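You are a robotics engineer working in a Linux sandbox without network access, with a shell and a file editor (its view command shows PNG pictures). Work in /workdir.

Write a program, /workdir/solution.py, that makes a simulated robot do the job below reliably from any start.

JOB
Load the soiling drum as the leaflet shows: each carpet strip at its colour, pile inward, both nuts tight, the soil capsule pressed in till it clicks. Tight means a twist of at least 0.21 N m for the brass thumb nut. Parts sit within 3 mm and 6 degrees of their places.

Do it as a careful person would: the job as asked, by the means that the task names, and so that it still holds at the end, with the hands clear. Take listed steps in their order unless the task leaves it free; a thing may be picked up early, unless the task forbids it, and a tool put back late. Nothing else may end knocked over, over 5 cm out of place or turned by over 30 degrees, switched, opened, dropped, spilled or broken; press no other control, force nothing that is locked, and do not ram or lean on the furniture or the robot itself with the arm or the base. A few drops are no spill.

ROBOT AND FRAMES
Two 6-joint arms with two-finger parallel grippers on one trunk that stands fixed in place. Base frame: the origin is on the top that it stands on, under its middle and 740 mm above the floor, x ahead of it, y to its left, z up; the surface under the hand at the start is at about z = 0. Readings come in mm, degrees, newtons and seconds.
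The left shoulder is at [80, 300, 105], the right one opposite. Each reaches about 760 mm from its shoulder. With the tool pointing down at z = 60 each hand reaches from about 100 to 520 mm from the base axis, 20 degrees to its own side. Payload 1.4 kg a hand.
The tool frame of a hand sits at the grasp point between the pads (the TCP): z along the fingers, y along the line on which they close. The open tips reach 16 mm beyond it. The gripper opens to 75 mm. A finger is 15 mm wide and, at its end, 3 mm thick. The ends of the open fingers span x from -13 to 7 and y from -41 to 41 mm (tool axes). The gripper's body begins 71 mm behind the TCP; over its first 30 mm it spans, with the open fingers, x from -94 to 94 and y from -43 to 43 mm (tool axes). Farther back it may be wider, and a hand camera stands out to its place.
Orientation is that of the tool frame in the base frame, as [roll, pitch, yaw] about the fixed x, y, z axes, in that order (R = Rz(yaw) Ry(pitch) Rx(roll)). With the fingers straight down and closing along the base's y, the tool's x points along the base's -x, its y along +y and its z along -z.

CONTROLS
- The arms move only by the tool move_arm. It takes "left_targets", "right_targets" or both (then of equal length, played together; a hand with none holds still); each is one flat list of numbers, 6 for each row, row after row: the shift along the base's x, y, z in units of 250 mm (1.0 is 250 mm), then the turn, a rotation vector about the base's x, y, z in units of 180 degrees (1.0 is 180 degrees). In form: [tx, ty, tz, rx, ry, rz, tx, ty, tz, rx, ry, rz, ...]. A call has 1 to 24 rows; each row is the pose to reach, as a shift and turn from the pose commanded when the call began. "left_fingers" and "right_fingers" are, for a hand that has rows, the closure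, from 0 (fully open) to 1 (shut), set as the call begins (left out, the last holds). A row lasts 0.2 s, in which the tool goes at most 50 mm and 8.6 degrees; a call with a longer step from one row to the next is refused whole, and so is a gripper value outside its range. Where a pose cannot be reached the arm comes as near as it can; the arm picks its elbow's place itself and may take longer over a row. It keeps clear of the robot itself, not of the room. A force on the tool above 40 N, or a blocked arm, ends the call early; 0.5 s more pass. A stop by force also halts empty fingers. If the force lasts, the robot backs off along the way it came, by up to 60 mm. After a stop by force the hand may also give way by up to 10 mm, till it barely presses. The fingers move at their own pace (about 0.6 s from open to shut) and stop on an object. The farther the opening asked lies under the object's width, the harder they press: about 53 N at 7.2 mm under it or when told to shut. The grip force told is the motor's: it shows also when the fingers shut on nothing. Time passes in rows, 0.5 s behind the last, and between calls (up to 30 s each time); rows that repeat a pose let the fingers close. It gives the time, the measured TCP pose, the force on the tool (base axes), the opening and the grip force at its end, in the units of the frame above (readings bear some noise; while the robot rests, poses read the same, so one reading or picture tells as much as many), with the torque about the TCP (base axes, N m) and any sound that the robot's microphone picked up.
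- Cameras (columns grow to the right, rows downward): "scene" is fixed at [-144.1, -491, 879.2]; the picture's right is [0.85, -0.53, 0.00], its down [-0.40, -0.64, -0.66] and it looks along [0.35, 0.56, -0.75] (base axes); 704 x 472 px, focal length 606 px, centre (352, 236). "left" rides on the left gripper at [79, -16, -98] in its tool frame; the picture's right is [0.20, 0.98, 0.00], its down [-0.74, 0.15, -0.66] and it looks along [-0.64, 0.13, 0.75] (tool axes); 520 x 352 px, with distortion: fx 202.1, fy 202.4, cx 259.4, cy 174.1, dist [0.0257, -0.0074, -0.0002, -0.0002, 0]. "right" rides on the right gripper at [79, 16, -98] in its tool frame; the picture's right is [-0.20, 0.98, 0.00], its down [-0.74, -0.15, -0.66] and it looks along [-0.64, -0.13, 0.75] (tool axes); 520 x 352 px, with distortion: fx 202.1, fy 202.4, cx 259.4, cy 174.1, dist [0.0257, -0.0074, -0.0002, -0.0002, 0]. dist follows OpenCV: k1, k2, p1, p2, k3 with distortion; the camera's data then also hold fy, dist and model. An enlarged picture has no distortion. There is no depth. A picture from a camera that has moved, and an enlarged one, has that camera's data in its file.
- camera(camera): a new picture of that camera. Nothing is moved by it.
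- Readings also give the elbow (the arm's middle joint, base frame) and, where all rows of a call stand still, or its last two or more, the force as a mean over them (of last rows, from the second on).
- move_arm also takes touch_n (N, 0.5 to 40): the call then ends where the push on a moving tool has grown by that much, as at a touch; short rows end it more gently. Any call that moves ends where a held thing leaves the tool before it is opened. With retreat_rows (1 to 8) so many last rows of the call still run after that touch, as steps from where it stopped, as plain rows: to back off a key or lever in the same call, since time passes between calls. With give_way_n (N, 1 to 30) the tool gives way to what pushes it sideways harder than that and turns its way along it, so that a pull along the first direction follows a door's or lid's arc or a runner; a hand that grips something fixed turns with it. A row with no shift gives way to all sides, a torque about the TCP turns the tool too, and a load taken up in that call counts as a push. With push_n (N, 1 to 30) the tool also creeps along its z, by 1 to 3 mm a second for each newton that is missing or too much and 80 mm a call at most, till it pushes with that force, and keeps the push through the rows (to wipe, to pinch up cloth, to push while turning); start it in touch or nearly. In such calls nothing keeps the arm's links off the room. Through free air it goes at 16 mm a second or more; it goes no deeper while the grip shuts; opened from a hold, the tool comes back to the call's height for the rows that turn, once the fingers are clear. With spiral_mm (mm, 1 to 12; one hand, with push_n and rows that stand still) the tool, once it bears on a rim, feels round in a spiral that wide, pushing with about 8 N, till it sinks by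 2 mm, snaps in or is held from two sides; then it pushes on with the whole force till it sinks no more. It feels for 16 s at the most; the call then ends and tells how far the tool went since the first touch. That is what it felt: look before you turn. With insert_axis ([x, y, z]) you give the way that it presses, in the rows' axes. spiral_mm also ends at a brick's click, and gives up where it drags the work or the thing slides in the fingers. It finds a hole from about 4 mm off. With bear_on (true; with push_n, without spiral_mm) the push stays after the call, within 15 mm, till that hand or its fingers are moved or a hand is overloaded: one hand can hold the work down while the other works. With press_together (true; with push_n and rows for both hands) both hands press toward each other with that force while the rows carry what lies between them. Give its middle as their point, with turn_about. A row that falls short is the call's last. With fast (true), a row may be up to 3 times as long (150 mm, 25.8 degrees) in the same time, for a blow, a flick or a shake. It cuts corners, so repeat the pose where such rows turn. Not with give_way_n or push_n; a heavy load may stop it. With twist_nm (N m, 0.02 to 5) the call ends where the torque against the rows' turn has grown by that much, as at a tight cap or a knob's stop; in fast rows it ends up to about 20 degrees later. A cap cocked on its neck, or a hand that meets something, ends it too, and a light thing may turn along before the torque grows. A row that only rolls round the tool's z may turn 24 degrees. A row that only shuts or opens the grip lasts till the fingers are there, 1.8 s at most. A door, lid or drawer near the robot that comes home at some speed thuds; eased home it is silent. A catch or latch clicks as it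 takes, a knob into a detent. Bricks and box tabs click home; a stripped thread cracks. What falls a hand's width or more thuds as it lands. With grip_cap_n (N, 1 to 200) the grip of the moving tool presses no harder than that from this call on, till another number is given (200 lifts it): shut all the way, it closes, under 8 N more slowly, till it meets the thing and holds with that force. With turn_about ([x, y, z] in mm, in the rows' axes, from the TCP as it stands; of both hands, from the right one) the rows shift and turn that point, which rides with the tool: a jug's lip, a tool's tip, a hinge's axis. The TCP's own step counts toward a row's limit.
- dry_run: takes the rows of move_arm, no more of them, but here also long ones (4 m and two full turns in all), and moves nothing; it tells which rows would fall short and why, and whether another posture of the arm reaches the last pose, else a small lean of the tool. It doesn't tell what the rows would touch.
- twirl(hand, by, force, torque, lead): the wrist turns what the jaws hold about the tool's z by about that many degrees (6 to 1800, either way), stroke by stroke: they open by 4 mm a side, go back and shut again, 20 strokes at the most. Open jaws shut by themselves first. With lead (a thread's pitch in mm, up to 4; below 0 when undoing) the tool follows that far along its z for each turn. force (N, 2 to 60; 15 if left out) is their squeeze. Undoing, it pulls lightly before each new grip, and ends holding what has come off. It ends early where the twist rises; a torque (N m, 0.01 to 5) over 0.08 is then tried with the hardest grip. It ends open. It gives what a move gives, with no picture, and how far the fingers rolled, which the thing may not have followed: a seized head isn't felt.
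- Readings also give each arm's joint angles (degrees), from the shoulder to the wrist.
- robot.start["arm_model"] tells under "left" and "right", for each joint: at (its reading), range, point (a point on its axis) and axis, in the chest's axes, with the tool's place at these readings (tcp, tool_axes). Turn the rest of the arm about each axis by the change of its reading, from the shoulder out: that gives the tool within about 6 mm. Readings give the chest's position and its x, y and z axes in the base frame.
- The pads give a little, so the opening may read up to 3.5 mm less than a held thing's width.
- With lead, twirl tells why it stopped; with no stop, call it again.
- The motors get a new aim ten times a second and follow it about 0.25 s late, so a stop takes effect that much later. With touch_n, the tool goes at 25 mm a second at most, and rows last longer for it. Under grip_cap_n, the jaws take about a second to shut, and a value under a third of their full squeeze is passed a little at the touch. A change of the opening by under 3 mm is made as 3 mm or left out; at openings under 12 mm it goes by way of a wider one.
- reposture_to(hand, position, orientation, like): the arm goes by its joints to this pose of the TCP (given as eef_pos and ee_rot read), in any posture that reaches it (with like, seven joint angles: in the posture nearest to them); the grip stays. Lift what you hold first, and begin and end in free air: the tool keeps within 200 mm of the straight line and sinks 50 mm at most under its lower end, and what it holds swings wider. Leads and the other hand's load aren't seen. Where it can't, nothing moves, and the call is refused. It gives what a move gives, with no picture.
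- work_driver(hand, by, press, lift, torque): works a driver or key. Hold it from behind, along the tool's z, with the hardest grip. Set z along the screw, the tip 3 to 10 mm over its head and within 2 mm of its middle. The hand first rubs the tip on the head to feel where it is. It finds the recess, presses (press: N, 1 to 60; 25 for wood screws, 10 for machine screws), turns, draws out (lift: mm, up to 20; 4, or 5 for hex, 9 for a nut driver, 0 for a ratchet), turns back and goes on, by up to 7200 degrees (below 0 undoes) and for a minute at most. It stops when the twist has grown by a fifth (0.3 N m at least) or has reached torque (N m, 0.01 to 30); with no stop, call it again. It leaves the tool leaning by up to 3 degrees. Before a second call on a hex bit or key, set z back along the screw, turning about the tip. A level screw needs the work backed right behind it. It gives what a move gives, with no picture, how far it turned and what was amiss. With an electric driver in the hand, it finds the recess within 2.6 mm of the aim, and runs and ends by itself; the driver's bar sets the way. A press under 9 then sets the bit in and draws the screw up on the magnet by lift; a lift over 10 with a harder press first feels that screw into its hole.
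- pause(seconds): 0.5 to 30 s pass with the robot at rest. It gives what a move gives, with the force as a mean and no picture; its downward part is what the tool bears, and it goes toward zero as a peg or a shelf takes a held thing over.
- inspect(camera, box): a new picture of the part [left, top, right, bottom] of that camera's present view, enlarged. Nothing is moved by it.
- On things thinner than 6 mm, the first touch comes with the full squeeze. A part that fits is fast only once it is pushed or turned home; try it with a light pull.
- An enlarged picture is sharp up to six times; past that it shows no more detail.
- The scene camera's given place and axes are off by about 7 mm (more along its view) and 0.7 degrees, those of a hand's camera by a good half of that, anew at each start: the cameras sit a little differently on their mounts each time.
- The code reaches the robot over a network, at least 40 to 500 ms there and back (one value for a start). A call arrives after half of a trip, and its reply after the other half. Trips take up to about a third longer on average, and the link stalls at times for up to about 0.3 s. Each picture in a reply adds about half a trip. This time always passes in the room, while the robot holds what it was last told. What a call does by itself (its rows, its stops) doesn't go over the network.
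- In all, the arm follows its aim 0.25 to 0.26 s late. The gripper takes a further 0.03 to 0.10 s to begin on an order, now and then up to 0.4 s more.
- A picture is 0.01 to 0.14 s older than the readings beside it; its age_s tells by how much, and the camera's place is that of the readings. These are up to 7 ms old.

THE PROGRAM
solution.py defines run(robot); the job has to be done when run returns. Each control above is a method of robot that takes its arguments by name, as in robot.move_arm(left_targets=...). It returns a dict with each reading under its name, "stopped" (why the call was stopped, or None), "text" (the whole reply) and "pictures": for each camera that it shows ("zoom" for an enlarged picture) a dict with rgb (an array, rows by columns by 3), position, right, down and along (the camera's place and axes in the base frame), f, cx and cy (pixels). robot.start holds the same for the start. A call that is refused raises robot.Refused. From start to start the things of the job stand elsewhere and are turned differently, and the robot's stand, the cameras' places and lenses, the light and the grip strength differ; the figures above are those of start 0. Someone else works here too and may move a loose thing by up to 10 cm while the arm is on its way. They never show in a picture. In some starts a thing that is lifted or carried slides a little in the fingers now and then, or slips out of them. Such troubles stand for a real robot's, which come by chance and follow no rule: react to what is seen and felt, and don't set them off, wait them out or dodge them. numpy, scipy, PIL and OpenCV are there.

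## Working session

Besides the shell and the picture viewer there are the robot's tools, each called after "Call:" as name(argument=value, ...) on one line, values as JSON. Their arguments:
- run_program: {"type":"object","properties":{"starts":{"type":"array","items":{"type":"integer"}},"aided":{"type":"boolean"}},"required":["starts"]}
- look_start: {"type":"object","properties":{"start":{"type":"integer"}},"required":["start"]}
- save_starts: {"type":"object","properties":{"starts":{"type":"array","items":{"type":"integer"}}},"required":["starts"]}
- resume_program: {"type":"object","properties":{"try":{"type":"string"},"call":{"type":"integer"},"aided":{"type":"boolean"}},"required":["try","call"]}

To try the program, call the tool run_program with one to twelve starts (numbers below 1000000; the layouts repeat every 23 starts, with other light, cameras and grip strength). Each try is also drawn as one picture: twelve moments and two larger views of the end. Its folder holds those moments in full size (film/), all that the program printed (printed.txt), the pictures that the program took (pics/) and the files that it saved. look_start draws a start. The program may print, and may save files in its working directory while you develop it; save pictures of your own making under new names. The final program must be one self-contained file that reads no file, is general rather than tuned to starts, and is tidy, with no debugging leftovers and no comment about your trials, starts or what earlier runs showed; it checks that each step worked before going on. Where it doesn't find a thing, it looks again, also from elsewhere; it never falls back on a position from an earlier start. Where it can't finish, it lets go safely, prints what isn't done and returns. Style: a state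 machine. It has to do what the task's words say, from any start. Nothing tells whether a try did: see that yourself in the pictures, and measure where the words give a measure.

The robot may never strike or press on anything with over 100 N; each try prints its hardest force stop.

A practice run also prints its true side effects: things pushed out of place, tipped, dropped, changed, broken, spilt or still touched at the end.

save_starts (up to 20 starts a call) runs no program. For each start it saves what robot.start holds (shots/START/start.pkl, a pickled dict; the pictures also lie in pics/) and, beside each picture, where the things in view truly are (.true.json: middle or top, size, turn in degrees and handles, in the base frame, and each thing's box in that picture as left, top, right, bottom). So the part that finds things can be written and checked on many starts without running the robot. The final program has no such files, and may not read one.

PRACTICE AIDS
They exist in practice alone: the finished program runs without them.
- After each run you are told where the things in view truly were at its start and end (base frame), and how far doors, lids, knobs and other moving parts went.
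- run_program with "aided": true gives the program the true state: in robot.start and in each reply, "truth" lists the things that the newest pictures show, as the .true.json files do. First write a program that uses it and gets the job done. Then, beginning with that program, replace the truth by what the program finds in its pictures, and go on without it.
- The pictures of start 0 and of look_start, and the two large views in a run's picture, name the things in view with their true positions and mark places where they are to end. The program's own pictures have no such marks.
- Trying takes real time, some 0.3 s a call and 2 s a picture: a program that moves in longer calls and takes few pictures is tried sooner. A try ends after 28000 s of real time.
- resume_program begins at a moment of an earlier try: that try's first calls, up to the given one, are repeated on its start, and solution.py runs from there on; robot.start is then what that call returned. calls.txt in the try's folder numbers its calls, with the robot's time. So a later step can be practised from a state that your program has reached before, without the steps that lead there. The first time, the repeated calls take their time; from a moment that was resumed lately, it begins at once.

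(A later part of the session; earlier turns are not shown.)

View /workdir/v/a.png

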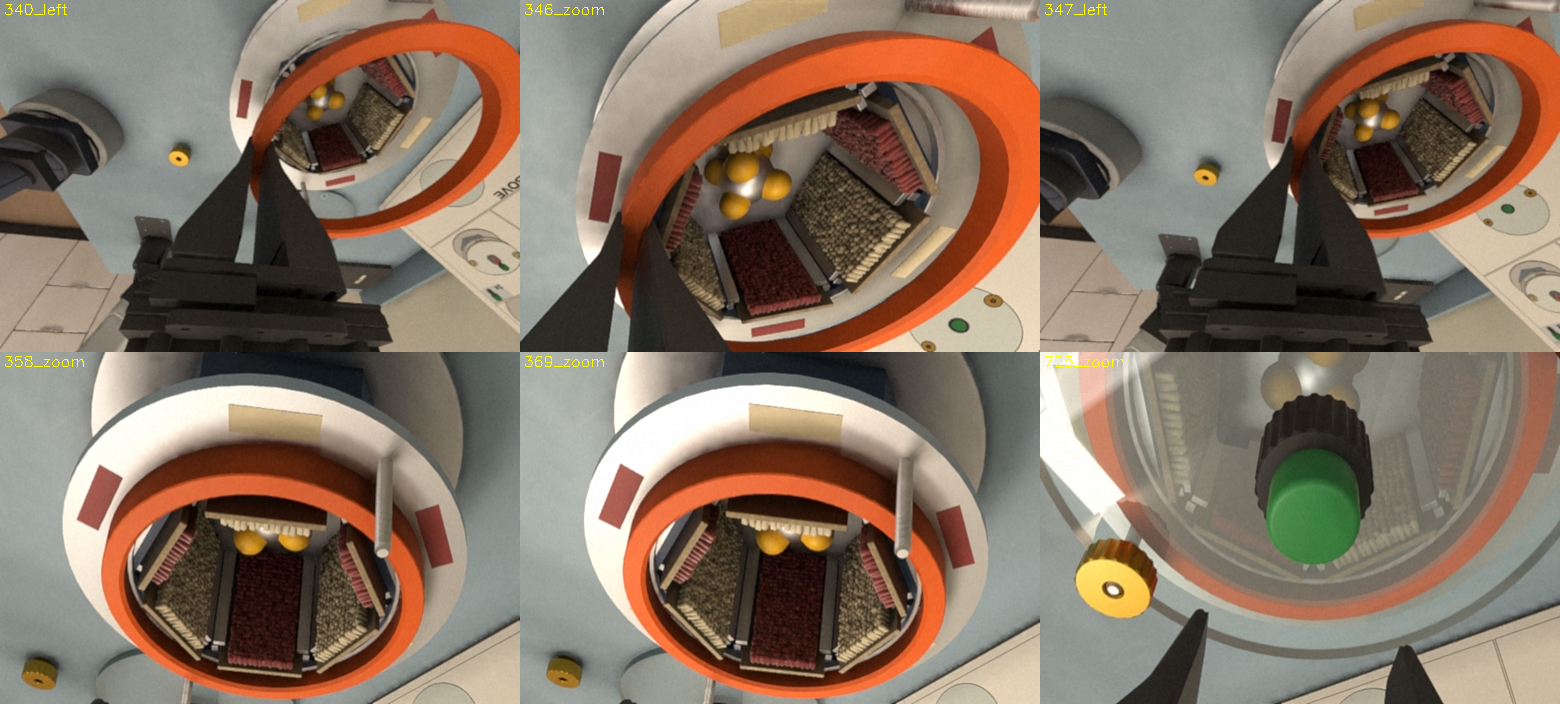

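```bash
cd /workdir && grep -n -i -E "dbg|snap|debug|open\(|pickle|imwrite|truth|start [0-9]|trial|TODO|aided|earlier run" solution.py; echo ---; grep -n "^import\|^from" solution.py; echo ---; grep -n "print(" solution.py; echo ---; sed -n 1,75p solution.py
```

```text
---
6:import contextlib
7:import copy
8:import itertools
9:import re
11:import cv2
12:import numpy as np
13:from scipy.optimize import least_squares
14:from scipy.spatial.transform import Rotation
---
2334:        print("%s, %s: %s" % (self.part.name if self.parts else "bench", self.state, trouble))
2405:            print("The drum is loaded")
2427:        print("Not done:", ", ".join(names))
---
"""Loads the soiling drum in the leaflet's order: strips, tumbler, seal ring, lid, nuts, capsule.

The hand cameras find each thing by fitting its outline to the picture. The drum serves as the mark
that corrects the arms' readings. The class Job at the end is the state machine.
"""
import contextlib
import copy
import itertools
import re

import cv2
import numpy as np
from scipy.optimize import least_squares
from scipy.spatial.transform import Rotation

# Lengths are in mm, angles in degrees, poses are 4 x 4 matrices.
# The world frame is the base frame, pinned to the drum once that has been found.

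inv = np.linalg.inv
norm = np.linalg.norm
UP = np.array([0.0, 0.0, 1.0])


class Trouble(Exception):
    """A step did not work as planned."""


class OutOfReach(Trouble):
    """An arm cannot get to a pose."""


# ---------------------------------------------------------------- geometry

def pose(shift=(0, 0, 0), turn=(0, 0, 0)):
    """The pose with this origin and this rotation vector."""
    T = np.eye(4)
    T[:3, :3] = cv2.Rodrigues(np.radians(np.asarray(turn, float)))[0]
    T[:3, 3] = shift
    return T


def ry(angle):
    return pose(turn=(0, angle, 0))


def rz(angle):
    return pose(turn=(0, 0, angle))


def at(x=0.0, y=0.0, z=0.0):
    return pose((x, y, z))


def turn_of(R):
    return Rotation.from_matrix(R[:3, :3]).as_rotvec(degrees=True)


def gap(A, B):
    """Shift and turn, in world axes, that take pose A to pose B."""
    return np.r_[B[:3, 3] - A[:3, 3], turn_of(B[:3, :3] @ A[:3, :3].T)]


def nudged(T, step):
    """T shifted, and turned about its own origin, in world axes."""
    out = pose(turn=step[3:]) @ T
    out[:3, 3] = T[:3, 3] + step[:3]
    return out


def apply(T, points):
    return np.asarray(points, float) @ T[:3, :3].T + T[:3, 3]


def unit(v):
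    v = np.asarray(v, float)
```

```bash
cd /workdir && sed -n '/^class Job/,$p' solution.py; echo; echo ------; grep -n "#" solution.py | cut -c1-150 | head -90
```

```text
class Job:
    """Each state is a method that does its step and names the next state."""

    TRIES = 14
    WAY_OUT = {"give_up": "release", "release": "leave", "leave": "end"}

    def __init__(self, robot):
        self.bench = Bench(robot)
        self.parts = None
        self.failures = 0
        self.falls = 0
        self.state = "wake"

    @property
    def part(self):
        return self.parts[0]

    def note(self, trouble):
        print("%s, %s: %s" % (self.part.name if self.parts else "bench", self.state, trouble))
        self.failures += 1

    def step(self):
        try:
            self.state = getattr(self, self.state)()
        except (Trouble, ValueError) as trouble:
            self.note(trouble)
            self.state = self.WAY_OUT.get(self.state, "recover" if self.failures < self.TRIES else "give_up")

    def wake(self):
        bench = self.bench
        for arm in (bench.left, bench.right):
            bench.park(arm)
        for arm in (bench.left, bench.right):
            bench.find_fingers(arm)
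        return "survey"

    def survey(self):
        bench = self.bench
        bench.find_drum()
        bench.find_studs(bench.calibrate(bench.left))
        bench.take_over(bench.right)
        bench.calibrate(bench.right)
        bench.find_mast()
        strips = [Strip(bench, colour, i) for colour in ("cream", "red") for i in range(3)]
        nut = Nut(bench)
        self.parts = [*strips, Tumbler(bench, bench.left, bench.right), Ring(bench, bench.left),
                      Lid(bench, bench.right), nut, Nut(bench, nut), Capsule(bench)]
        return "find"

    def find(self):
        self.part.find()
        return "draw_out" if self.part.cramped else "pick"

    def find_fallen(self):
        """A strip that has toppled is a step of its own, which ends with the strip in the left hand."""
        self.part.fallen = False
        strip = FallenStrip(self.part)
        strip.find()
        self.parts.insert(0, strip)
        self.falls, self.failures = self.falls + 1, 0
        return "draw_out" if strip.cramped else "pick"

    def draw_out(self):
        self.part.draw_out()
        self.failures += 1
        return "find"

    def pick(self):
        self.part.pick()
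        return "place"

    def place(self):
        self.part.place()
        return "check"

    def check(self):
        if self.part.check():
            return "secure"
        self.note("it is not in its place")
        return "mend" if self.failures < self.TRIES else "give_up"

    def mend(self):
        return "check" if self.part.mend() else "find"

    def secure(self):
        self.part.secure()
        self.parts.pop(0)
        self.failures = 0
        if not self.parts:
            print("The drum is loaded")
            return "leave"
        return "place" if self.part.in_hand() else "find"

    def recover(self):
        """Get clear, and go on from where the part now is."""
        if self.parts is None:
            return "wake"
        part = self.part
        if part.fallen and self.falls < self.TRIES:
            return "find_fallen"
        self.bench.call("pause", seconds=0.5)
        if not part.in_hand():
            part.let_go()
        part.arm.lift(30)
        if part.in_hand() and (part.cramped or part.stands_alone and self.failures % 2 == 0):
            part.put_back()
            return "find"
        return "place" if part.in_hand() else "find" if part.picked_at is None else "check"

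    def give_up(self):
        names = dict.fromkeys(part.name for part in self.parts) if self.parts else ["the whole job"]
        print("Not done:", ", ".join(names))
        if self.parts and self.part.in_hand():
            self.part.put_back()
        return "release" if self.parts else "leave"

    def release(self):
        """What could not be put back is set down on whatever is under it."""
        arm = self.part.arm
        if self.part.in_hand():
            with contextlib.suppress(Trouble):
                arm.lower(arm.raised(arm.tool, FINGERTIP + 4))
        self.part.let_go()
        return "leave"

    def leave(self):
        for arm in (self.bench.left, self.bench.right):
            self.bench.park(arm)
        return "end"


def run(robot):
    job = Job(robot)
    while job.state != "end":
        job.step()

------
16:# Lengths are in mm, angles in degrees, poses are 4 x 4 matrices.
17:# The world frame is the base frame, pinned to the drum once that has been found.
32:# ---------------------------------------------------------------- geometry
118:# ---------------------------------------------------------------- pictures and outlines
119:# An outline is an array of edge samples in a thing's own frame. Each row holds a point, the
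120:# edge's direction, a direction to its inner side, and the colour that grows toward that side.
329:# ---------------------------------------------------------------- the parts' shapes
563:# ---------------------------------------------------------------- finding things by colour
645:# ---------------------------------------------------------------- arms
700:    # Spread of the error terms: joint offsets, stand, tool offset, camera turn, sag and play.
718:    # ---- readings and the error model
777:    # ---- planning
849:    # ---- moving
926:            # The joints' friction can pass for a touch, but then the hand gets further at the next attempt.
967:    # ---- looking
1019:# ---------------------------------------------------------------- the bench
1021:# Viewpoints: swing toward the other arm, radius, height, lean.
1027:# Postures over the drum that calibrate an arm: roll, distance short of the middle, height, lean.
1032:# Points of a finger in the tool frame: x, its thickness there, z.
1036:# Steps of the robot's mast: radius, top.
1203:# ---------------------------------------------------------------- the parts
2314:# ---------------------------------------------------------------- the state machine
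```

Call:
run_program(starts=[239,240,241,242,243,246,249,250,252,253,254,258])

```text
start 239: the program ran to its end; ended at 938 s after 624 calls; force stops 0; side effects: none; picture: runs/069_start239/film.png
truly, at the start (base frame, mm): cream carpet strip middle [312.0, 285.0, 48.0], turned -90.0 degrees; red carpet strip middle [312.0, 375.0, 48.0], turned -90.0 degrees; cream carpet strip middle [358.0, 285.0, 48.0], turned -90.0 degrees; red carpet strip middle [358.0, 375.0, 48.0], turned -90.0 degrees; cream carpet strip middle [404.0, 285.0, 48.0], turned -90.0 degrees; red carpet strip middle [404.0, 375.0, 48.0], turned -90.0 degrees; studded tumbler middle [84.0, -112.0, 19.0], turned -71.0 degrees; orange seal ring middle [386.0, 530.0, 8.0], turned -91.0 degrees; clear drum lid middle [369.0, -138.0, 17.0], turned -93.0 degrees; brass thumb nut middle [140.0, 25.0, 10.0], turned -106.0 degrees; brass thumb nut middle [121.0, -41.0, 10.0], turned -110.0 degrees; soil capsule middle [240.0, 440.0, 34.0], turned -90.0 degrees; notebook middle [575.0, -370.0, 7.0], turned -86.0 degrees; soiling drum middle [295.0, 110.0, 61.0], turned -90.0 degrees; leaflet middle [588.0, 110.0, 133.0], turned -90.0 degrees
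truly, at the end (base frame, mm): cream carpet strip middle [269.0, 66.0, 49.0], turned 150.0 degrees; red carpet strip middle [244.0, 111.0, 49.0], turned 90.0 degrees; cream carpet strip middle [270.0, 155.0, 49.0], turned 30.0 degrees; red carpet strip middle [320.0, 65.0, 49.0], turned -150.0 degrees; cream carpet strip middle [346.0, 110.0, 49.0], turned -90.0 degrees; red carpet strip middle [321.0, 154.0, 49.0], turned -30.0 degrees; studded tumbler middle [294.0, 108.0, 25.0], turned 30.0 degrees; orange seal ring middle [294.0, 110.0, 86.0], turned -164.0 degrees; clear drum lid middle [296.0, 110.0, 111.0], turned -90.0 degrees; brass thumb nut middle [295.0, 197.0, 112.0], turned -121.0 degrees; brass thumb nut middle [295.0, 23.0, 112.0], turned -63.0 degrees; soil capsule middle [296.0, 110.0, 118.0], turned -172.0 degrees; soiling drum middle [295.0, 110.0, 61.0], turned -90.0 degrees; notebook middle [575.0, -370.0, 7.0], turned -86.0 degrees; leaflet middle [588.0, 110.0, 133.0], turned -90.0 degrees
The drum is loaded

start 240: the program ran to its end; ended at 1250 s after 676 calls; force stops 0; side effects: none; picture: runs/069_start240/film.png
truly, at the start (base frame, mm): cream carpet strip middle [312.0, 285.0, 48.0], turned -90.0 degrees; red carpet strip middle [312.0, 375.0, 48.0], turned -90.0 degrees; cream carpet strip middle [358.0, 285.0, 48.0], turned -90.0 degrees; red carpet strip middle [358.0, 375.0, 48.0], turned -90.0 degrees; cream carpet strip middle [404.0, 285.0, 48.0], turned -90.0 degrees; red carpet strip middle [404.0, 375.0, 48.0], turned -90.0 degrees; studded tumbler middle [115.0, -108.0, 19.0], turned -79.0 degrees; orange seal ring middle [376.0, 513.0, 8.0], turned -94.0 degrees; clear drum lid middle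 [365.0, -140.0, 17.0], turned -90.0 degrees; brass thumb nut middle [192.0, -60.0, 10.0], turned -55.0 degrees; brass thumb nut middle [206.0, -115.0, 10.0], turned -90.0 degrees; notebook middle [575.0, -370.0, 7.0], turned -86.0 degrees; soiling drum middle [295.0, 110.0, 61.0], turned -90.0 degrees; leaflet middle [585.0, 107.0, 133.0], turned -89.0 degrees
truly, at the end (base frame, mm): cream carpet strip middle [269.0, 66.0, 49.0], turned 150.0 degrees; red carpet strip middle [244.0, 110.0, 49.0], turned 90.0 degrees; cream carpet strip middle [269.0, 155.0, 49.0], turned 30.0 degrees; red carpet strip middle [320.0, 66.0, 49.0], turned -150.0 degrees; cream carpet strip middle [346.0, 110.0, 49.0], turned -90.0 degrees; red carpet strip middle [321.0, 154.0, 49.0], turned -30.0 degrees; studded tumbler middle [295.0, 109.0, 25.0], turned 30.0 degrees; orange seal ring middle [295.0, 109.0, 86.0], turned -166.0 degrees; clear drum lid middle [295.0, 110.0, 111.0], turned -89.0 degrees; brass thumb nut middle [295.0, 23.0, 112.0], turned -18.0 degrees; brass thumb nut middle [295.0, 197.0, 112.0], turned -118.0 degrees; soil capsule middle [295.0, 110.0, 118.0], turned -172.0 degrees; soiling drum middle [295.0, 110.0, 61.0], turned -90.0 degrees; notebook middle [575.0, -370.0, 7.0], turned -86.0 degrees; leaflet middle [585.0, 107.0, 133.0], turned -89.0 degrees
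lid, place: it slipped out of the hand
lid, check: it is not in its place
lid, pick: it is no longer where it was
The drum is loaded

start 241: the program ran to its end; ended at 1039 s after 641 calls; force stops 0; side effects: none; picture: runs/069_start241/film.png
truly, at the start (base frame, mm): cream carpet strip middle [312.0, 285.0, 48.0], turned -90.0 degrees; red carpet strip middle [312.0, 375.0, 48.0], turned -90.0 degrees; cream carpet strip middle [358.0, 285.0, 48.0], turned -90.0 degrees; red carpet strip middle [358.0, 375.0, 48.0], turned -90.0 degrees; cream carpet strip middle [404.0, 285.0, 48.0], turned -90.0 degrees; red carpet strip middle [404.0, 375.0, 48.0], turned -90.0 degrees; studded tumbler middle [213.0, -250.0, 19.0], turned -82.0 degrees; orange seal ring middle [301.0, 572.0, 8.0], turned -69.0 degrees; clear drum lid middle [365.0, -140.0, 17.0], turned -90.0 degrees; brass thumb nut middle [168.0, -65.0, 10.0], turned -77.0 degrees; brass thumb nut middle [109.0, -127.0, 10.0], turned -85.0 degrees; leaflet middle [566.0, 196.0, 133.0], turned -89.0 degrees; notebook middle [575.0, -370.0, 7.0], turned -86.0 degrees; soiling drum middle [295.0, 110.0, 61.0], turned -90.0 degrees
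truly, at the end (base frame, mm): cream carpet strip middle [269.0, 66.0, 49.0], turned 150.0 degrees; red carpet strip middle [244.0, 110.0, 49.0], turned 90.0 degrees; cream carpet strip middle [269.0, 154.0, 49.0], turned 30.0 degrees; red carpet strip middle [320.0, 65.0, 49.0], turned -150.0 degrees; cream carpet strip middle [346.0, 110.0, 49.0], turned -90.0 degrees; red carpet strip middle [321.0, 154.0, 49.0], turned -30.0 degrees; studded tumbler middle [295.0, 111.0, 25.0], turned -91.0 degrees; orange seal ring middle [294.0, 111.0, 86.0], turned -152.0 degrees; clear drum lid middle [295.0, 110.0, 111.0], turned -90.0 degrees; brass thumb nut middle [295.0, 23.0, 112.0], turned -44.0 degrees; brass thumb nut middle [295.0, 197.0, 112.0], turned -124.0 degrees; soil capsule middle [295.0, 110.0, 118.0], turned -166.0 degrees; soiling drum middle [295.0, 110.0, 61.0], turned -90.0 degrees; notebook middle [575.0, -370.0, 7.0], turned -86.0 degrees; leaflet middle [566.0, 196.0, 133.0], turned -89.0 degrees
The drum is loaded

start 242: the program ran to its end; ended at 1140 s after 618 calls; force stops 0; side effects: none; picture: runs/069_start242/film.png
truly, at the start (base frame, mm): cream carpet strip middle [312.0, 285.0, 48.0], turned -90.0 degrees; red carpet strip middle [312.0, 375.0, 48.0], turned -90.0 degrees; cream carpet strip middle [358.0, 285.0, 48.0], turned -90.0 degrees; red carpet strip middle [358.0, 375.0, 48.0], turned -90.0 degrees; cream carpet strip middle [404.0, 285.0, 48.0], turned -90.0 degrees; red carpet strip middle [404.0, 375.0, 48.0], turned -90.0 degrees; orange seal ring middle [420.0, 546.0, 8.0], turned -67.0 degrees; clear drum lid middle [371.0, -156.0, 17.0], turned -89.0 degrees; brass thumb nut middle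 [179.0, -65.0, 10.0], turned -74.0 degrees; brass thumb nut middle [87.0, -115.0, 10.0], turned -57.0 degrees; notebook middle [575.0, -370.0, 7.0], turned -86.0 degrees; soiling drum middle [295.0, 110.0, 61.0], turned -90.0 degrees; leaflet middle [588.0, 110.0, 133.0], turned -90.0 degrees
truly, at the end (base frame, mm): cream carpet strip middle [269.0, 66.0, 49.0], turned 150.0 degrees; red carpet strip middle [244.0, 111.0, 49.0], turned 90.0 degrees; cream carpet strip middle [269.0, 154.0, 49.0], turned 30.0 degrees; red carpet strip middle [320.0, 66.0, 49.0], turned -150.0 degrees; cream carpet strip middle [346.0, 111.0, 49.0], turned -90.0 degrees; red carpet strip middle [320.0, 155.0, 49.0], turned -30.0 degrees; studded tumbler middle [294.0, 110.0, 25.0], turned -92.0 degrees; orange seal ring middle [296.0, 111.0, 86.0], turned -135.0 degrees; clear drum lid middle [294.0, 109.0, 111.0], turned -90.0 degrees; brass thumb nut middle [295.0, 23.0, 112.0], turned -41.0 degrees; brass thumb nut middle [295.0, 197.0, 112.0], turned -34.0 degrees; soil capsule middle [294.0, 109.0, 118.0], turned -164.0 degrees; soiling drum middle [295.0, 110.0, 61.0], turned -90.0 degrees; notebook middle [575.0, -370.0, 7.0], turned -86.0 degrees
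The drum is loaded

start 243: the program ran to its end; ended at 1052 s after 628 calls; force stops 0; side effects: none; picture: runs/069_start243/film.png
truly, at the start (base frame, mm): cream carpet strip middle [312.0, 285.0, 48.0], turned -90.0 degrees; red carpet strip middle [312.0, 375.0, 48.0], turned -90.0 degrees; cream carpet strip middle [358.0, 285.0, 48.0], turned -90.0 degrees; red carpet strip middle [358.0, 375.0, 48.0], turned -90.0 degrees; cream carpet strip middle [404.0, 285.0, 48.0], turned -90.0 degrees; red carpet strip middle [404.0, 375.0, 48.0], turned -90.0 degrees; studded tumbler middle [128.0, -149.0, 19.0], turned -94.0 degrees; orange seal ring middle [293.0, 562.0, 8.0], turned -88.0 degrees; clear drum lid middle [365.0, -140.0, 17.0], turned -90.0 degrees; brass thumb nut middle [146.0, 29.0, 10.0], turned -86.0 degrees; brass thumb nut middle [208.0, -58.0, 10.0], turned -92.0 degrees; soil capsule middle [240.0, 440.0, 34.0], turned -90.0 degrees; leaflet middle [552.0, 200.0, 133.0], turned -83.0 degrees; notebook middle [575.0, -370.0, 7.0], turned -86.0 degrees; soiling drum middle [295.0, 110.0, 61.0], turned -90.0 degrees
truly, at the end (base frame, mm): cream carpet strip middle [269.0, 66.0, 49.0], turned 150.0 degrees; red carpet strip middle [244.0, 111.0, 49.0], turned 90.0 degrees; cream carpet strip middle [269.0, 154.0, 49.0], turned 30.0 degrees; red carpet strip middle [320.0, 65.0, 49.0], turned -150.0 degrees; cream carpet strip middle [346.0, 110.0, 49.0], turned -90.0 degrees; red carpet strip middle [321.0, 154.0, 49.0], turned -30.0 degrees; studded tumbler middle [292.0, 112.0, 25.0], turned -87.0 degrees; orange seal ring middle [296.0, 111.0, 86.0], turned -172.0 degrees; clear drum lid middle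 [295.0, 109.0, 111.0], turned -90.0 degrees; brass thumb nut middle [295.0, 197.0, 112.0], turned -112.0 degrees; brass thumb nut middle [295.0, 23.0, 112.0], turned -51.0 degrees; soil capsule middle [295.0, 109.0, 118.0], turned -166.0 degrees; soiling drum middle [295.0, 110.0, 61.0], turned -90.0 degrees; leaflet middle [552.0, 200.0, 133.0], turned -83.0 degrees; notebook middle [575.0, -370.0, 7.0], turned -86.0 degrees
thumb nut 2, pick: it is no longer where it was
The drum is loaded

start 246: the program ran to its end; ended at 1128 s after 615 calls; force stops 0; side effects: none; picture: runs/069_start246/film.png
truly, at the start (base frame, mm): cream carpet strip middle [312.0, 285.0, 48.0], turned -90.0 degrees; red carpet strip middle [312.0, 375.0, 48.0], turned -90.0 degrees; cream carpet strip middle [358.0, 285.0, 48.0], turned -90.0 degrees; red carpet strip middle [358.0, 375.0, 48.0], turned -90.0 degrees; cream carpet strip middle [404.0, 285.0, 48.0], turned -90.0 degrees; red carpet strip middle [404.0, 375.0, 48.0], turned -90.0 degrees; studded tumbler middle [126.0, -91.0, 19.0], turned -128.0 degrees; orange seal ring middle [484.0, 533.0, 8.0], turned -109.0 degrees; clear drum lid middle [371.0, -138.0, 17.0], turned -88.0 degrees; brass thumb nut middle [213.0, -24.0, 10.0], turned -116.0 degrees; brass thumb nut middle [224.0, -130.0, 10.0], turned -95.0 degrees; notebook middle [575.0, -370.0, 7.0], turned -86.0 degrees; soiling drum middle [295.0, 110.0, 61.0], turned -90.0 degrees; leaflet middle [588.0, 117.0, 133.0], turned -89.0 degrees
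truly, at the end (base frame, mm): cream carpet strip middle [270.0, 66.0, 49.0], turned 150.0 degrees; red carpet strip middle [244.0, 110.0, 49.0], turned 90.0 degrees; cream carpet strip middle [269.0, 154.0, 49.0], turned 30.0 degrees; red carpet strip middle [320.0, 66.0, 49.0], turned -150.0 degrees; cream carpet strip middle [346.0, 110.0, 49.0], turned -90.0 degrees; red carpet strip middle [321.0, 154.0, 49.0], turned -30.0 degrees; studded tumbler middle [294.0, 111.0, 25.0], turned -90.0 degrees; orange seal ring middle [295.0, 110.0, 86.0], turned -173.0 degrees; clear drum lid middle [295.0, 109.0, 111.0], turned -90.0 degrees; brass thumb nut middle [295.0, 197.0, 112.0], turned -139.0 degrees; brass thumb nut middle [295.0, 23.0, 112.0], turned -63.0 degrees; soil capsule middle [295.0, 109.0, 118.0], turned -171.0 degrees; soiling drum middle [295.0, 110.0, 61.0], turned -90.0 degrees; notebook middle [575.0, -370.0, 7.0], turned -86.0 degrees; leaflet middle [588.0, 117.0, 133.0], turned -89.0 degrees
The drum is loaded

start 249: the program ran to its end; ended at 1059 s after 669 calls; force stops 0; side effects: none; picture: runs/069_start249/film.png
truly, at the start (base frame, mm): cream carpet strip middle [312.0, 285.0, 48.0], turned -90.0 degrees; red carpet strip middle [312.0, 375.0, 48.0], turned -90.0 degrees; cream carpet strip middle [358.0, 285.0, 48.0], turned -90.0 degrees; red carpet strip middle [358.0, 375.0, 48.0], turned -90.0 degrees; cream carpet strip middle [404.0, 285.0, 48.0], turned -90.0 degrees; red carpet strip middle [404.0, 375.0, 48.0], turned -90.0 degrees; studded tumbler middle [149.0, -141.0, 19.0], turned -74.0 degrees; orange seal ring middle [470.0, 517.0, 8.0], turned -85.0 degrees; clear drum lid middle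 [370.0, -158.0, 17.0], turned -93.0 degrees; brass thumb nut middle [226.0, -93.0, 10.0], turned -76.0 degrees; brass thumb nut middle [183.0, -34.0, 10.0], turned -110.0 degrees; soil capsule middle [240.0, 440.0, 34.0], turned -90.0 degrees; notebook middle [575.0, -370.0, 7.0], turned -86.0 degrees; soiling drum middle [295.0, 110.0, 61.0], turned -90.0 degrees; leaflet middle [588.0, 83.0, 133.0], turned -90.0 degrees
truly, at the end (base frame, mm): cream carpet strip middle [270.0, 66.0, 49.0], turned 150.0 degrees; red carpet strip middle [244.0, 111.0, 49.0], turned 90.0 degrees; cream carpet strip middle [269.0, 155.0, 49.0], turned 30.0 degrees; red carpet strip middle [320.0, 66.0, 49.0], turned -150.0 degrees; cream carpet strip middle [346.0, 111.0, 49.0], turned -90.0 degrees; red carpet strip middle [321.0, 154.0, 49.0], turned -30.0 degrees; studded tumbler middle [295.0, 109.0, 25.0], turned 28.0 degrees; orange seal ring middle [296.0, 110.0, 86.0], turned -160.0 degrees; clear drum lid middle [295.0, 109.0, 111.0], turned -90.0 degrees; brass thumb nut middle [295.0, 23.0, 112.0], turned -47.0 degrees; brass thumb nut middle [295.0, 197.0, 112.0], turned -133.0 degrees; soil capsule middle [295.0, 109.0, 118.0], turned -166.0 degrees; soiling drum middle [295.0, 110.0, 61.0], turned -90.0 degrees; notebook middle [575.0, -370.0, 7.0], turned -86.0 degrees
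seal ring, pick: it is no longer where it was
soil capsule, secure: it is not pressed home
The drum is loaded

start 250: the program ran to its end; ended at 1101 s after 660 calls; force stops 0; side effects: none; picture: runs/069_start250/film.png
truly, at the start (base frame, mm): cream carpet strip middle [312.0, 285.0, 48.0], turned -90.0 degrees; red carpet strip middle [312.0, 375.0, 48.0], turned -90.0 degrees; cream carpet strip middle [358.0, 285.0, 48.0], turned -90.0 degrees; red carpet strip middle [358.0, 375.0, 48.0], turned -90.0 degrees; cream carpet strip middle [404.0, 285.0, 48.0], turned -90.0 degrees; red carpet strip middle [404.0, 375.0, 48.0], turned -90.0 degrees; studded tumbler middle [125.0, -185.0, 19.0], turned -99.0 degrees; orange seal ring middle [315.0, 567.0, 8.0], turned -92.0 degrees; clear drum lid middle [365.0, -140.0, 17.0], turned -90.0 degrees; brass thumb nut middle [200.0, -58.0, 10.0], turned -106.0 degrees; brass thumb nut middle [147.0, -90.0, 10.0], turned -51.0 degrees; soil capsule middle [240.0, 440.0, 34.0], turned -90.0 degrees; leaflet middle [563.0, 201.0, 133.0], turned -90.0 degrees; notebook middle [575.0, -370.0, 7.0], turned -86.0 degrees; soiling drum middle [295.0, 110.0, 61.0], turned -90.0 degrees
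truly, at the end (base frame, mm): cream carpet strip middle [269.0, 66.0, 49.0], turned 150.0 degrees; red carpet strip middle [244.0, 111.0, 49.0], turned 90.0 degrees; cream carpet strip middle [269.0, 154.0, 49.0], turned 30.0 degrees; red carpet strip middle [320.0, 65.0, 49.0], turned -150.0 degrees; cream carpet strip middle [346.0, 110.0, 49.0], turned -90.0 degrees; red carpet strip middle [320.0, 155.0, 49.0], turned -30.0 degrees; studded tumbler middle [294.0, 111.0, 25.0], turned -90.0 degrees; orange seal ring middle [294.0, 110.0, 86.0], turned -173.0 degrees; clear drum lid middle [295.0, 109.0, 111.0], turned -90.0 degrees; brass thumb nut middle [295.0, 23.0, 112.0], turned -78.0 degrees; brass thumb nut middle [295.0, 197.0, 112.0], turned -73.0 degrees; soil capsule middle [295.0, 109.0, 118.0], turned -168.0 degrees; soiling drum middle [295.0, 110.0, 61.0], turned -90.0 degrees; leaflet middle [563.0, 201.0, 133.0], turned -90.0 degrees; notebook middle [575.0, -370.0, 7.0], turned -86.0 degrees
The drum is loaded

start 252: the program ran to its end; ended at 1016 s after 605 calls; force stops 0; side effects: none; picture: runs/069_start252/film.png
truly, at the start (base frame, mm): cream carpet strip middle [312.0, 285.0, 48.0], turned -90.0 degrees; red carpet strip middle [312.0, 375.0, 48.0], turned -90.0 degrees; cream carpet strip middle [358.0, 285.0, 48.0], turned -90.0 degrees; red carpet strip middle [358.0, 375.0, 48.0], turned -90.0 degrees; cream carpet strip middle [404.0, 285.0, 48.0], turned -90.0 degrees; red carpet strip middle [404.0, 375.0, 48.0], turned -90.0 degrees; studded tumbler middle [208.0, -227.0, 19.0], turned -63.0 degrees; orange seal ring middle [440.0, 520.0, 8.0], turned -81.0 degrees; clear drum lid middle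 [365.0, -140.0, 17.0], turned -90.0 degrees; brass thumb nut middle [126.0, 26.0, 10.0], turned -94.0 degrees; brass thumb nut middle [139.0, -116.0, 10.0], turned -106.0 degrees; soil capsule middle [240.0, 440.0, 34.0], turned -90.0 degrees; notebook middle [575.0, -370.0, 7.0], turned -86.0 degrees; soiling drum middle [295.0, 110.0, 61.0], turned -90.0 degrees; leaflet middle [579.0, 113.0, 133.0], turned -90.0 degrees
truly, at the end (base frame, mm): cream carpet strip middle [269.0, 66.0, 49.0], turned 150.0 degrees; red carpet strip middle [244.0, 111.0, 49.0], turned 90.0 degrees; cream carpet strip middle [269.0, 154.0, 49.0], turned 30.0 degrees; red carpet strip middle [320.0, 66.0, 49.0], turned -150.0 degrees; cream carpet strip middle [346.0, 110.0, 49.0], turned -90.0 degrees; red carpet strip middle [321.0, 154.0, 49.0], turned -30.0 degrees; studded tumbler middle [295.0, 110.0, 25.0], turned -88.0 degrees; orange seal ring middle [295.0, 109.0, 86.0], turned -146.0 degrees; clear drum lid middle [295.0, 110.0, 111.0], turned -90.0 degrees; brass thumb nut middle [295.0, 197.0, 112.0], turned -123.0 degrees; brass thumb nut middle [295.0, 23.0, 112.0], turned -59.0 degrees; soil capsule middle [295.0, 110.0, 118.0], turned -168.0 degrees; soiling drum middle [295.0, 110.0, 61.0], turned -90.0 degrees; notebook middle [575.0, -370.0, 7.0], turned -86.0 degrees; leaflet middle [579.0, 113.0, 133.0], turned -90.0 degrees
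The drum is loaded

start 253: the program ran to its end; ended at 1013 s after 603 calls; force stops 0; side effects: none; picture: runs/069_start253/film.png
truly, at the start (base frame, mm): cream carpet strip middle [312.0, 285.0, 48.0], turned -90.0 degrees; red carpet strip middle [312.0, 375.0, 48.0], turned -90.0 degrees; cream carpet strip middle [358.0, 285.0, 48.0], turned -90.0 degrees; red carpet strip middle [358.0, 375.0, 48.0], turned -90.0 degrees; cream carpet strip middle [404.0, 285.0, 48.0], turned -90.0 degrees; red carpet strip middle [404.0, 375.0, 48.0], turned -90.0 degrees; studded tumbler middle [182.0, -219.0, 19.0], turned -75.0 degrees; orange seal ring middle [385.0, 550.0, 8.0], turned -78.0 degrees; clear drum lid middle [365.0, -140.0, 17.0], turned -90.0 degrees; brass thumb nut middle [187.0, -66.0, 10.0], turned -84.0 degrees; brass thumb nut middle [127.0, -92.0, 10.0], turned -62.0 degrees; soil capsule middle [240.0, 440.0, 34.0], turned -90.0 degrees; leaflet middle [557.0, 214.0, 133.0], turned -91.0 degrees; notebook middle [575.0, -370.0, 7.0], turned -86.0 degrees; soiling drum middle [295.0, 110.0, 61.0], turned -90.0 degrees
truly, at the end (base frame, mm): cream carpet strip middle [269.0, 66.0, 49.0], turned 150.0 degrees; red carpet strip middle [244.0, 111.0, 49.0], turned 90.0 degrees; cream carpet strip middle [269.0, 154.0, 49.0], turned 30.0 degrees; red carpet strip middle [320.0, 66.0, 49.0], turned -150.0 degrees; cream carpet strip middle [346.0, 111.0, 49.0], turned -90.0 degrees; red carpet strip middle [320.0, 155.0, 49.0], turned -30.0 degrees; studded tumbler middle [295.0, 110.0, 25.0], turned -88.0 degrees; orange seal ring middle [295.0, 109.0, 86.0], turned -151.0 degrees; clear drum lid middle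 [295.0, 110.0, 111.0], turned -90.0 degrees; brass thumb nut middle [295.0, 23.0, 112.0], turned -54.0 degrees; brass thumb nut middle [295.0, 197.0, 112.0], turned -74.0 degrees; soil capsule middle [295.0, 110.0, 118.0], turned -167.0 degrees; soiling drum middle [295.0, 110.0, 61.0], turned -90.0 degrees; leaflet middle [557.0, 214.0, 133.0], turned -91.0 degrees; notebook middle [575.0, -370.0, 7.0], turned -86.0 degrees
The drum is loaded

start 254: the program ran to its end; ended at 1015 s after 600 calls; force stops 0; side effects: none; picture: runs/069_start254/film.png
truly, at the start (base frame, mm): cream carpet strip middle [312.0, 285.0, 48.0], turned -90.0 degrees; red carpet strip middle [312.0, 375.0, 48.0], turned -90.0 degrees; cream carpet strip middle [358.0, 285.0, 48.0], turned -90.0 degrees; red carpet strip middle [358.0, 375.0, 48.0], turned -90.0 degrees; cream carpet strip middle [404.0, 285.0, 48.0], turned -90.0 degrees; red carpet strip middle [404.0, 375.0, 48.0], turned -90.0 degrees; studded tumbler middle [125.0, -109.0, 19.0], turned -118.0 degrees; orange seal ring middle [383.0, 538.0, 8.0], turned -92.0 degrees; clear drum lid middle [374.0, -139.0, 17.0], turned -91.0 degrees; brass thumb nut middle [138.0, 39.0, 10.0], turned -102.0 degrees; brass thumb nut middle [239.0, -129.0, 10.0], turned -107.0 degrees; soil capsule middle [240.0, 440.0, 34.0], turned -90.0 degrees; notebook middle [575.0, -370.0, 7.0], turned -86.0 degrees; soiling drum middle [295.0, 110.0, 61.0], turned -90.0 degrees; leaflet middle [588.0, 110.0, 133.0], turned -90.0 degrees
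truly, at the end (base frame, mm): cream carpet strip middle [269.0, 66.0, 49.0], turned 150.0 degrees; red carpet strip middle [244.0, 110.0, 49.0], turned 90.0 degrees; cream carpet strip middle [269.0, 154.0, 49.0], turned 30.0 degrees; red carpet strip middle [321.0, 66.0, 49.0], turned -150.0 degrees; cream carpet strip middle [346.0, 110.0, 49.0], turned -90.0 degrees; red carpet strip middle [320.0, 154.0, 49.0], turned -30.0 degrees; studded tumbler middle [295.0, 110.0, 25.0], turned -88.0 degrees; orange seal ring middle [295.0, 110.0, 86.0], turned -165.0 degrees; clear drum lid middle [295.0, 109.0, 111.0], turned -90.0 degrees; brass thumb nut middle [295.0, 197.0, 112.0], turned -118.0 degrees; brass thumb nut middle [295.0, 23.0, 112.0], turned -82.0 degrees; soil capsule middle [295.0, 109.0, 119.0], turned -170.0 degrees; soiling drum middle [295.0, 110.0, 61.0], turned -90.0 degrees; notebook middle [575.0, -370.0, 7.0], turned -86.0 degrees; leaflet middle [588.0, 110.0, 133.0], turned -90.0 degrees
The drum is loaded

start 258: the program ran to its end; ended at 1065 s after 650 calls; force stops 0; side effects: none; picture: runs/069_start258/film.png
truly, at the start (base frame, mm): cream carpet strip middle [312.0, 285.0, 48.0], turned -90.0 degrees; red carpet strip middle [312.0, 375.0, 48.0], turned -90.0 degrees; cream carpet strip middle [358.0, 285.0, 48.0], turned -90.0 degrees; red carpet strip middle [358.0, 375.0, 48.0], turned -90.0 degrees; cream carpet strip middle [404.0, 285.0, 48.0], turned -90.0 degrees; red carpet strip middle [404.0, 375.0, 48.0], turned -90.0 degrees; studded tumbler middle [167.0, -215.0, 19.0], turned -61.0 degrees; orange seal ring middle [316.0, 555.0, 8.0], turned -93.0 degrees; clear drum lid middle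 [365.0, -140.0, 17.0], turned -90.0 degrees; brass thumb nut middle [94.0, 19.0, 10.0], turned -66.0 degrees; brass thumb nut middle [234.0, -78.0, 10.0], turned -106.0 degrees; soil capsule middle [240.0, 440.0, 34.0], turned -90.0 degrees; notebook middle [575.0, -370.0, 7.0], turned -86.0 degrees; soiling drum middle [295.0, 110.0, 61.0], turned -90.0 degrees; leaflet middle [586.0, 57.0, 133.0], turned -90.0 degrees
truly, at the end (base frame, mm): cream carpet strip middle [270.0, 65.0, 49.0], turned 150.0 degrees; red carpet strip middle [244.0, 111.0, 49.0], turned 90.0 degrees; cream carpet strip middle [269.0, 154.0, 49.0], turned 30.0 degrees; red carpet strip middle [320.0, 66.0, 49.0], turned -150.0 degrees; cream carpet strip middle [346.0, 109.0, 49.0], turned -90.0 degrees; red carpet strip middle [320.0, 155.0, 49.0], turned -30.0 degrees; studded tumbler middle [295.0, 108.0, 25.0], turned 30.0 degrees; orange seal ring middle [295.0, 110.0, 86.0], turned -173.0 degrees; clear drum lid middle [295.0, 109.0, 111.0], turned -90.0 degrees; brass thumb nut middle [295.0, 197.0, 112.0], turned 14.0 degrees; brass thumb nut middle [295.0, 23.0, 112.0], turned -81.0 degrees; soil capsule middle [295.0, 109.0, 118.0], turned -169.0 degrees; soiling drum middle [295.0, 110.0, 61.0], turned -90.0 degrees; notebook middle [575.0, -370.0, 7.0], turned -86.0 degrees
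The drum is loaded
```

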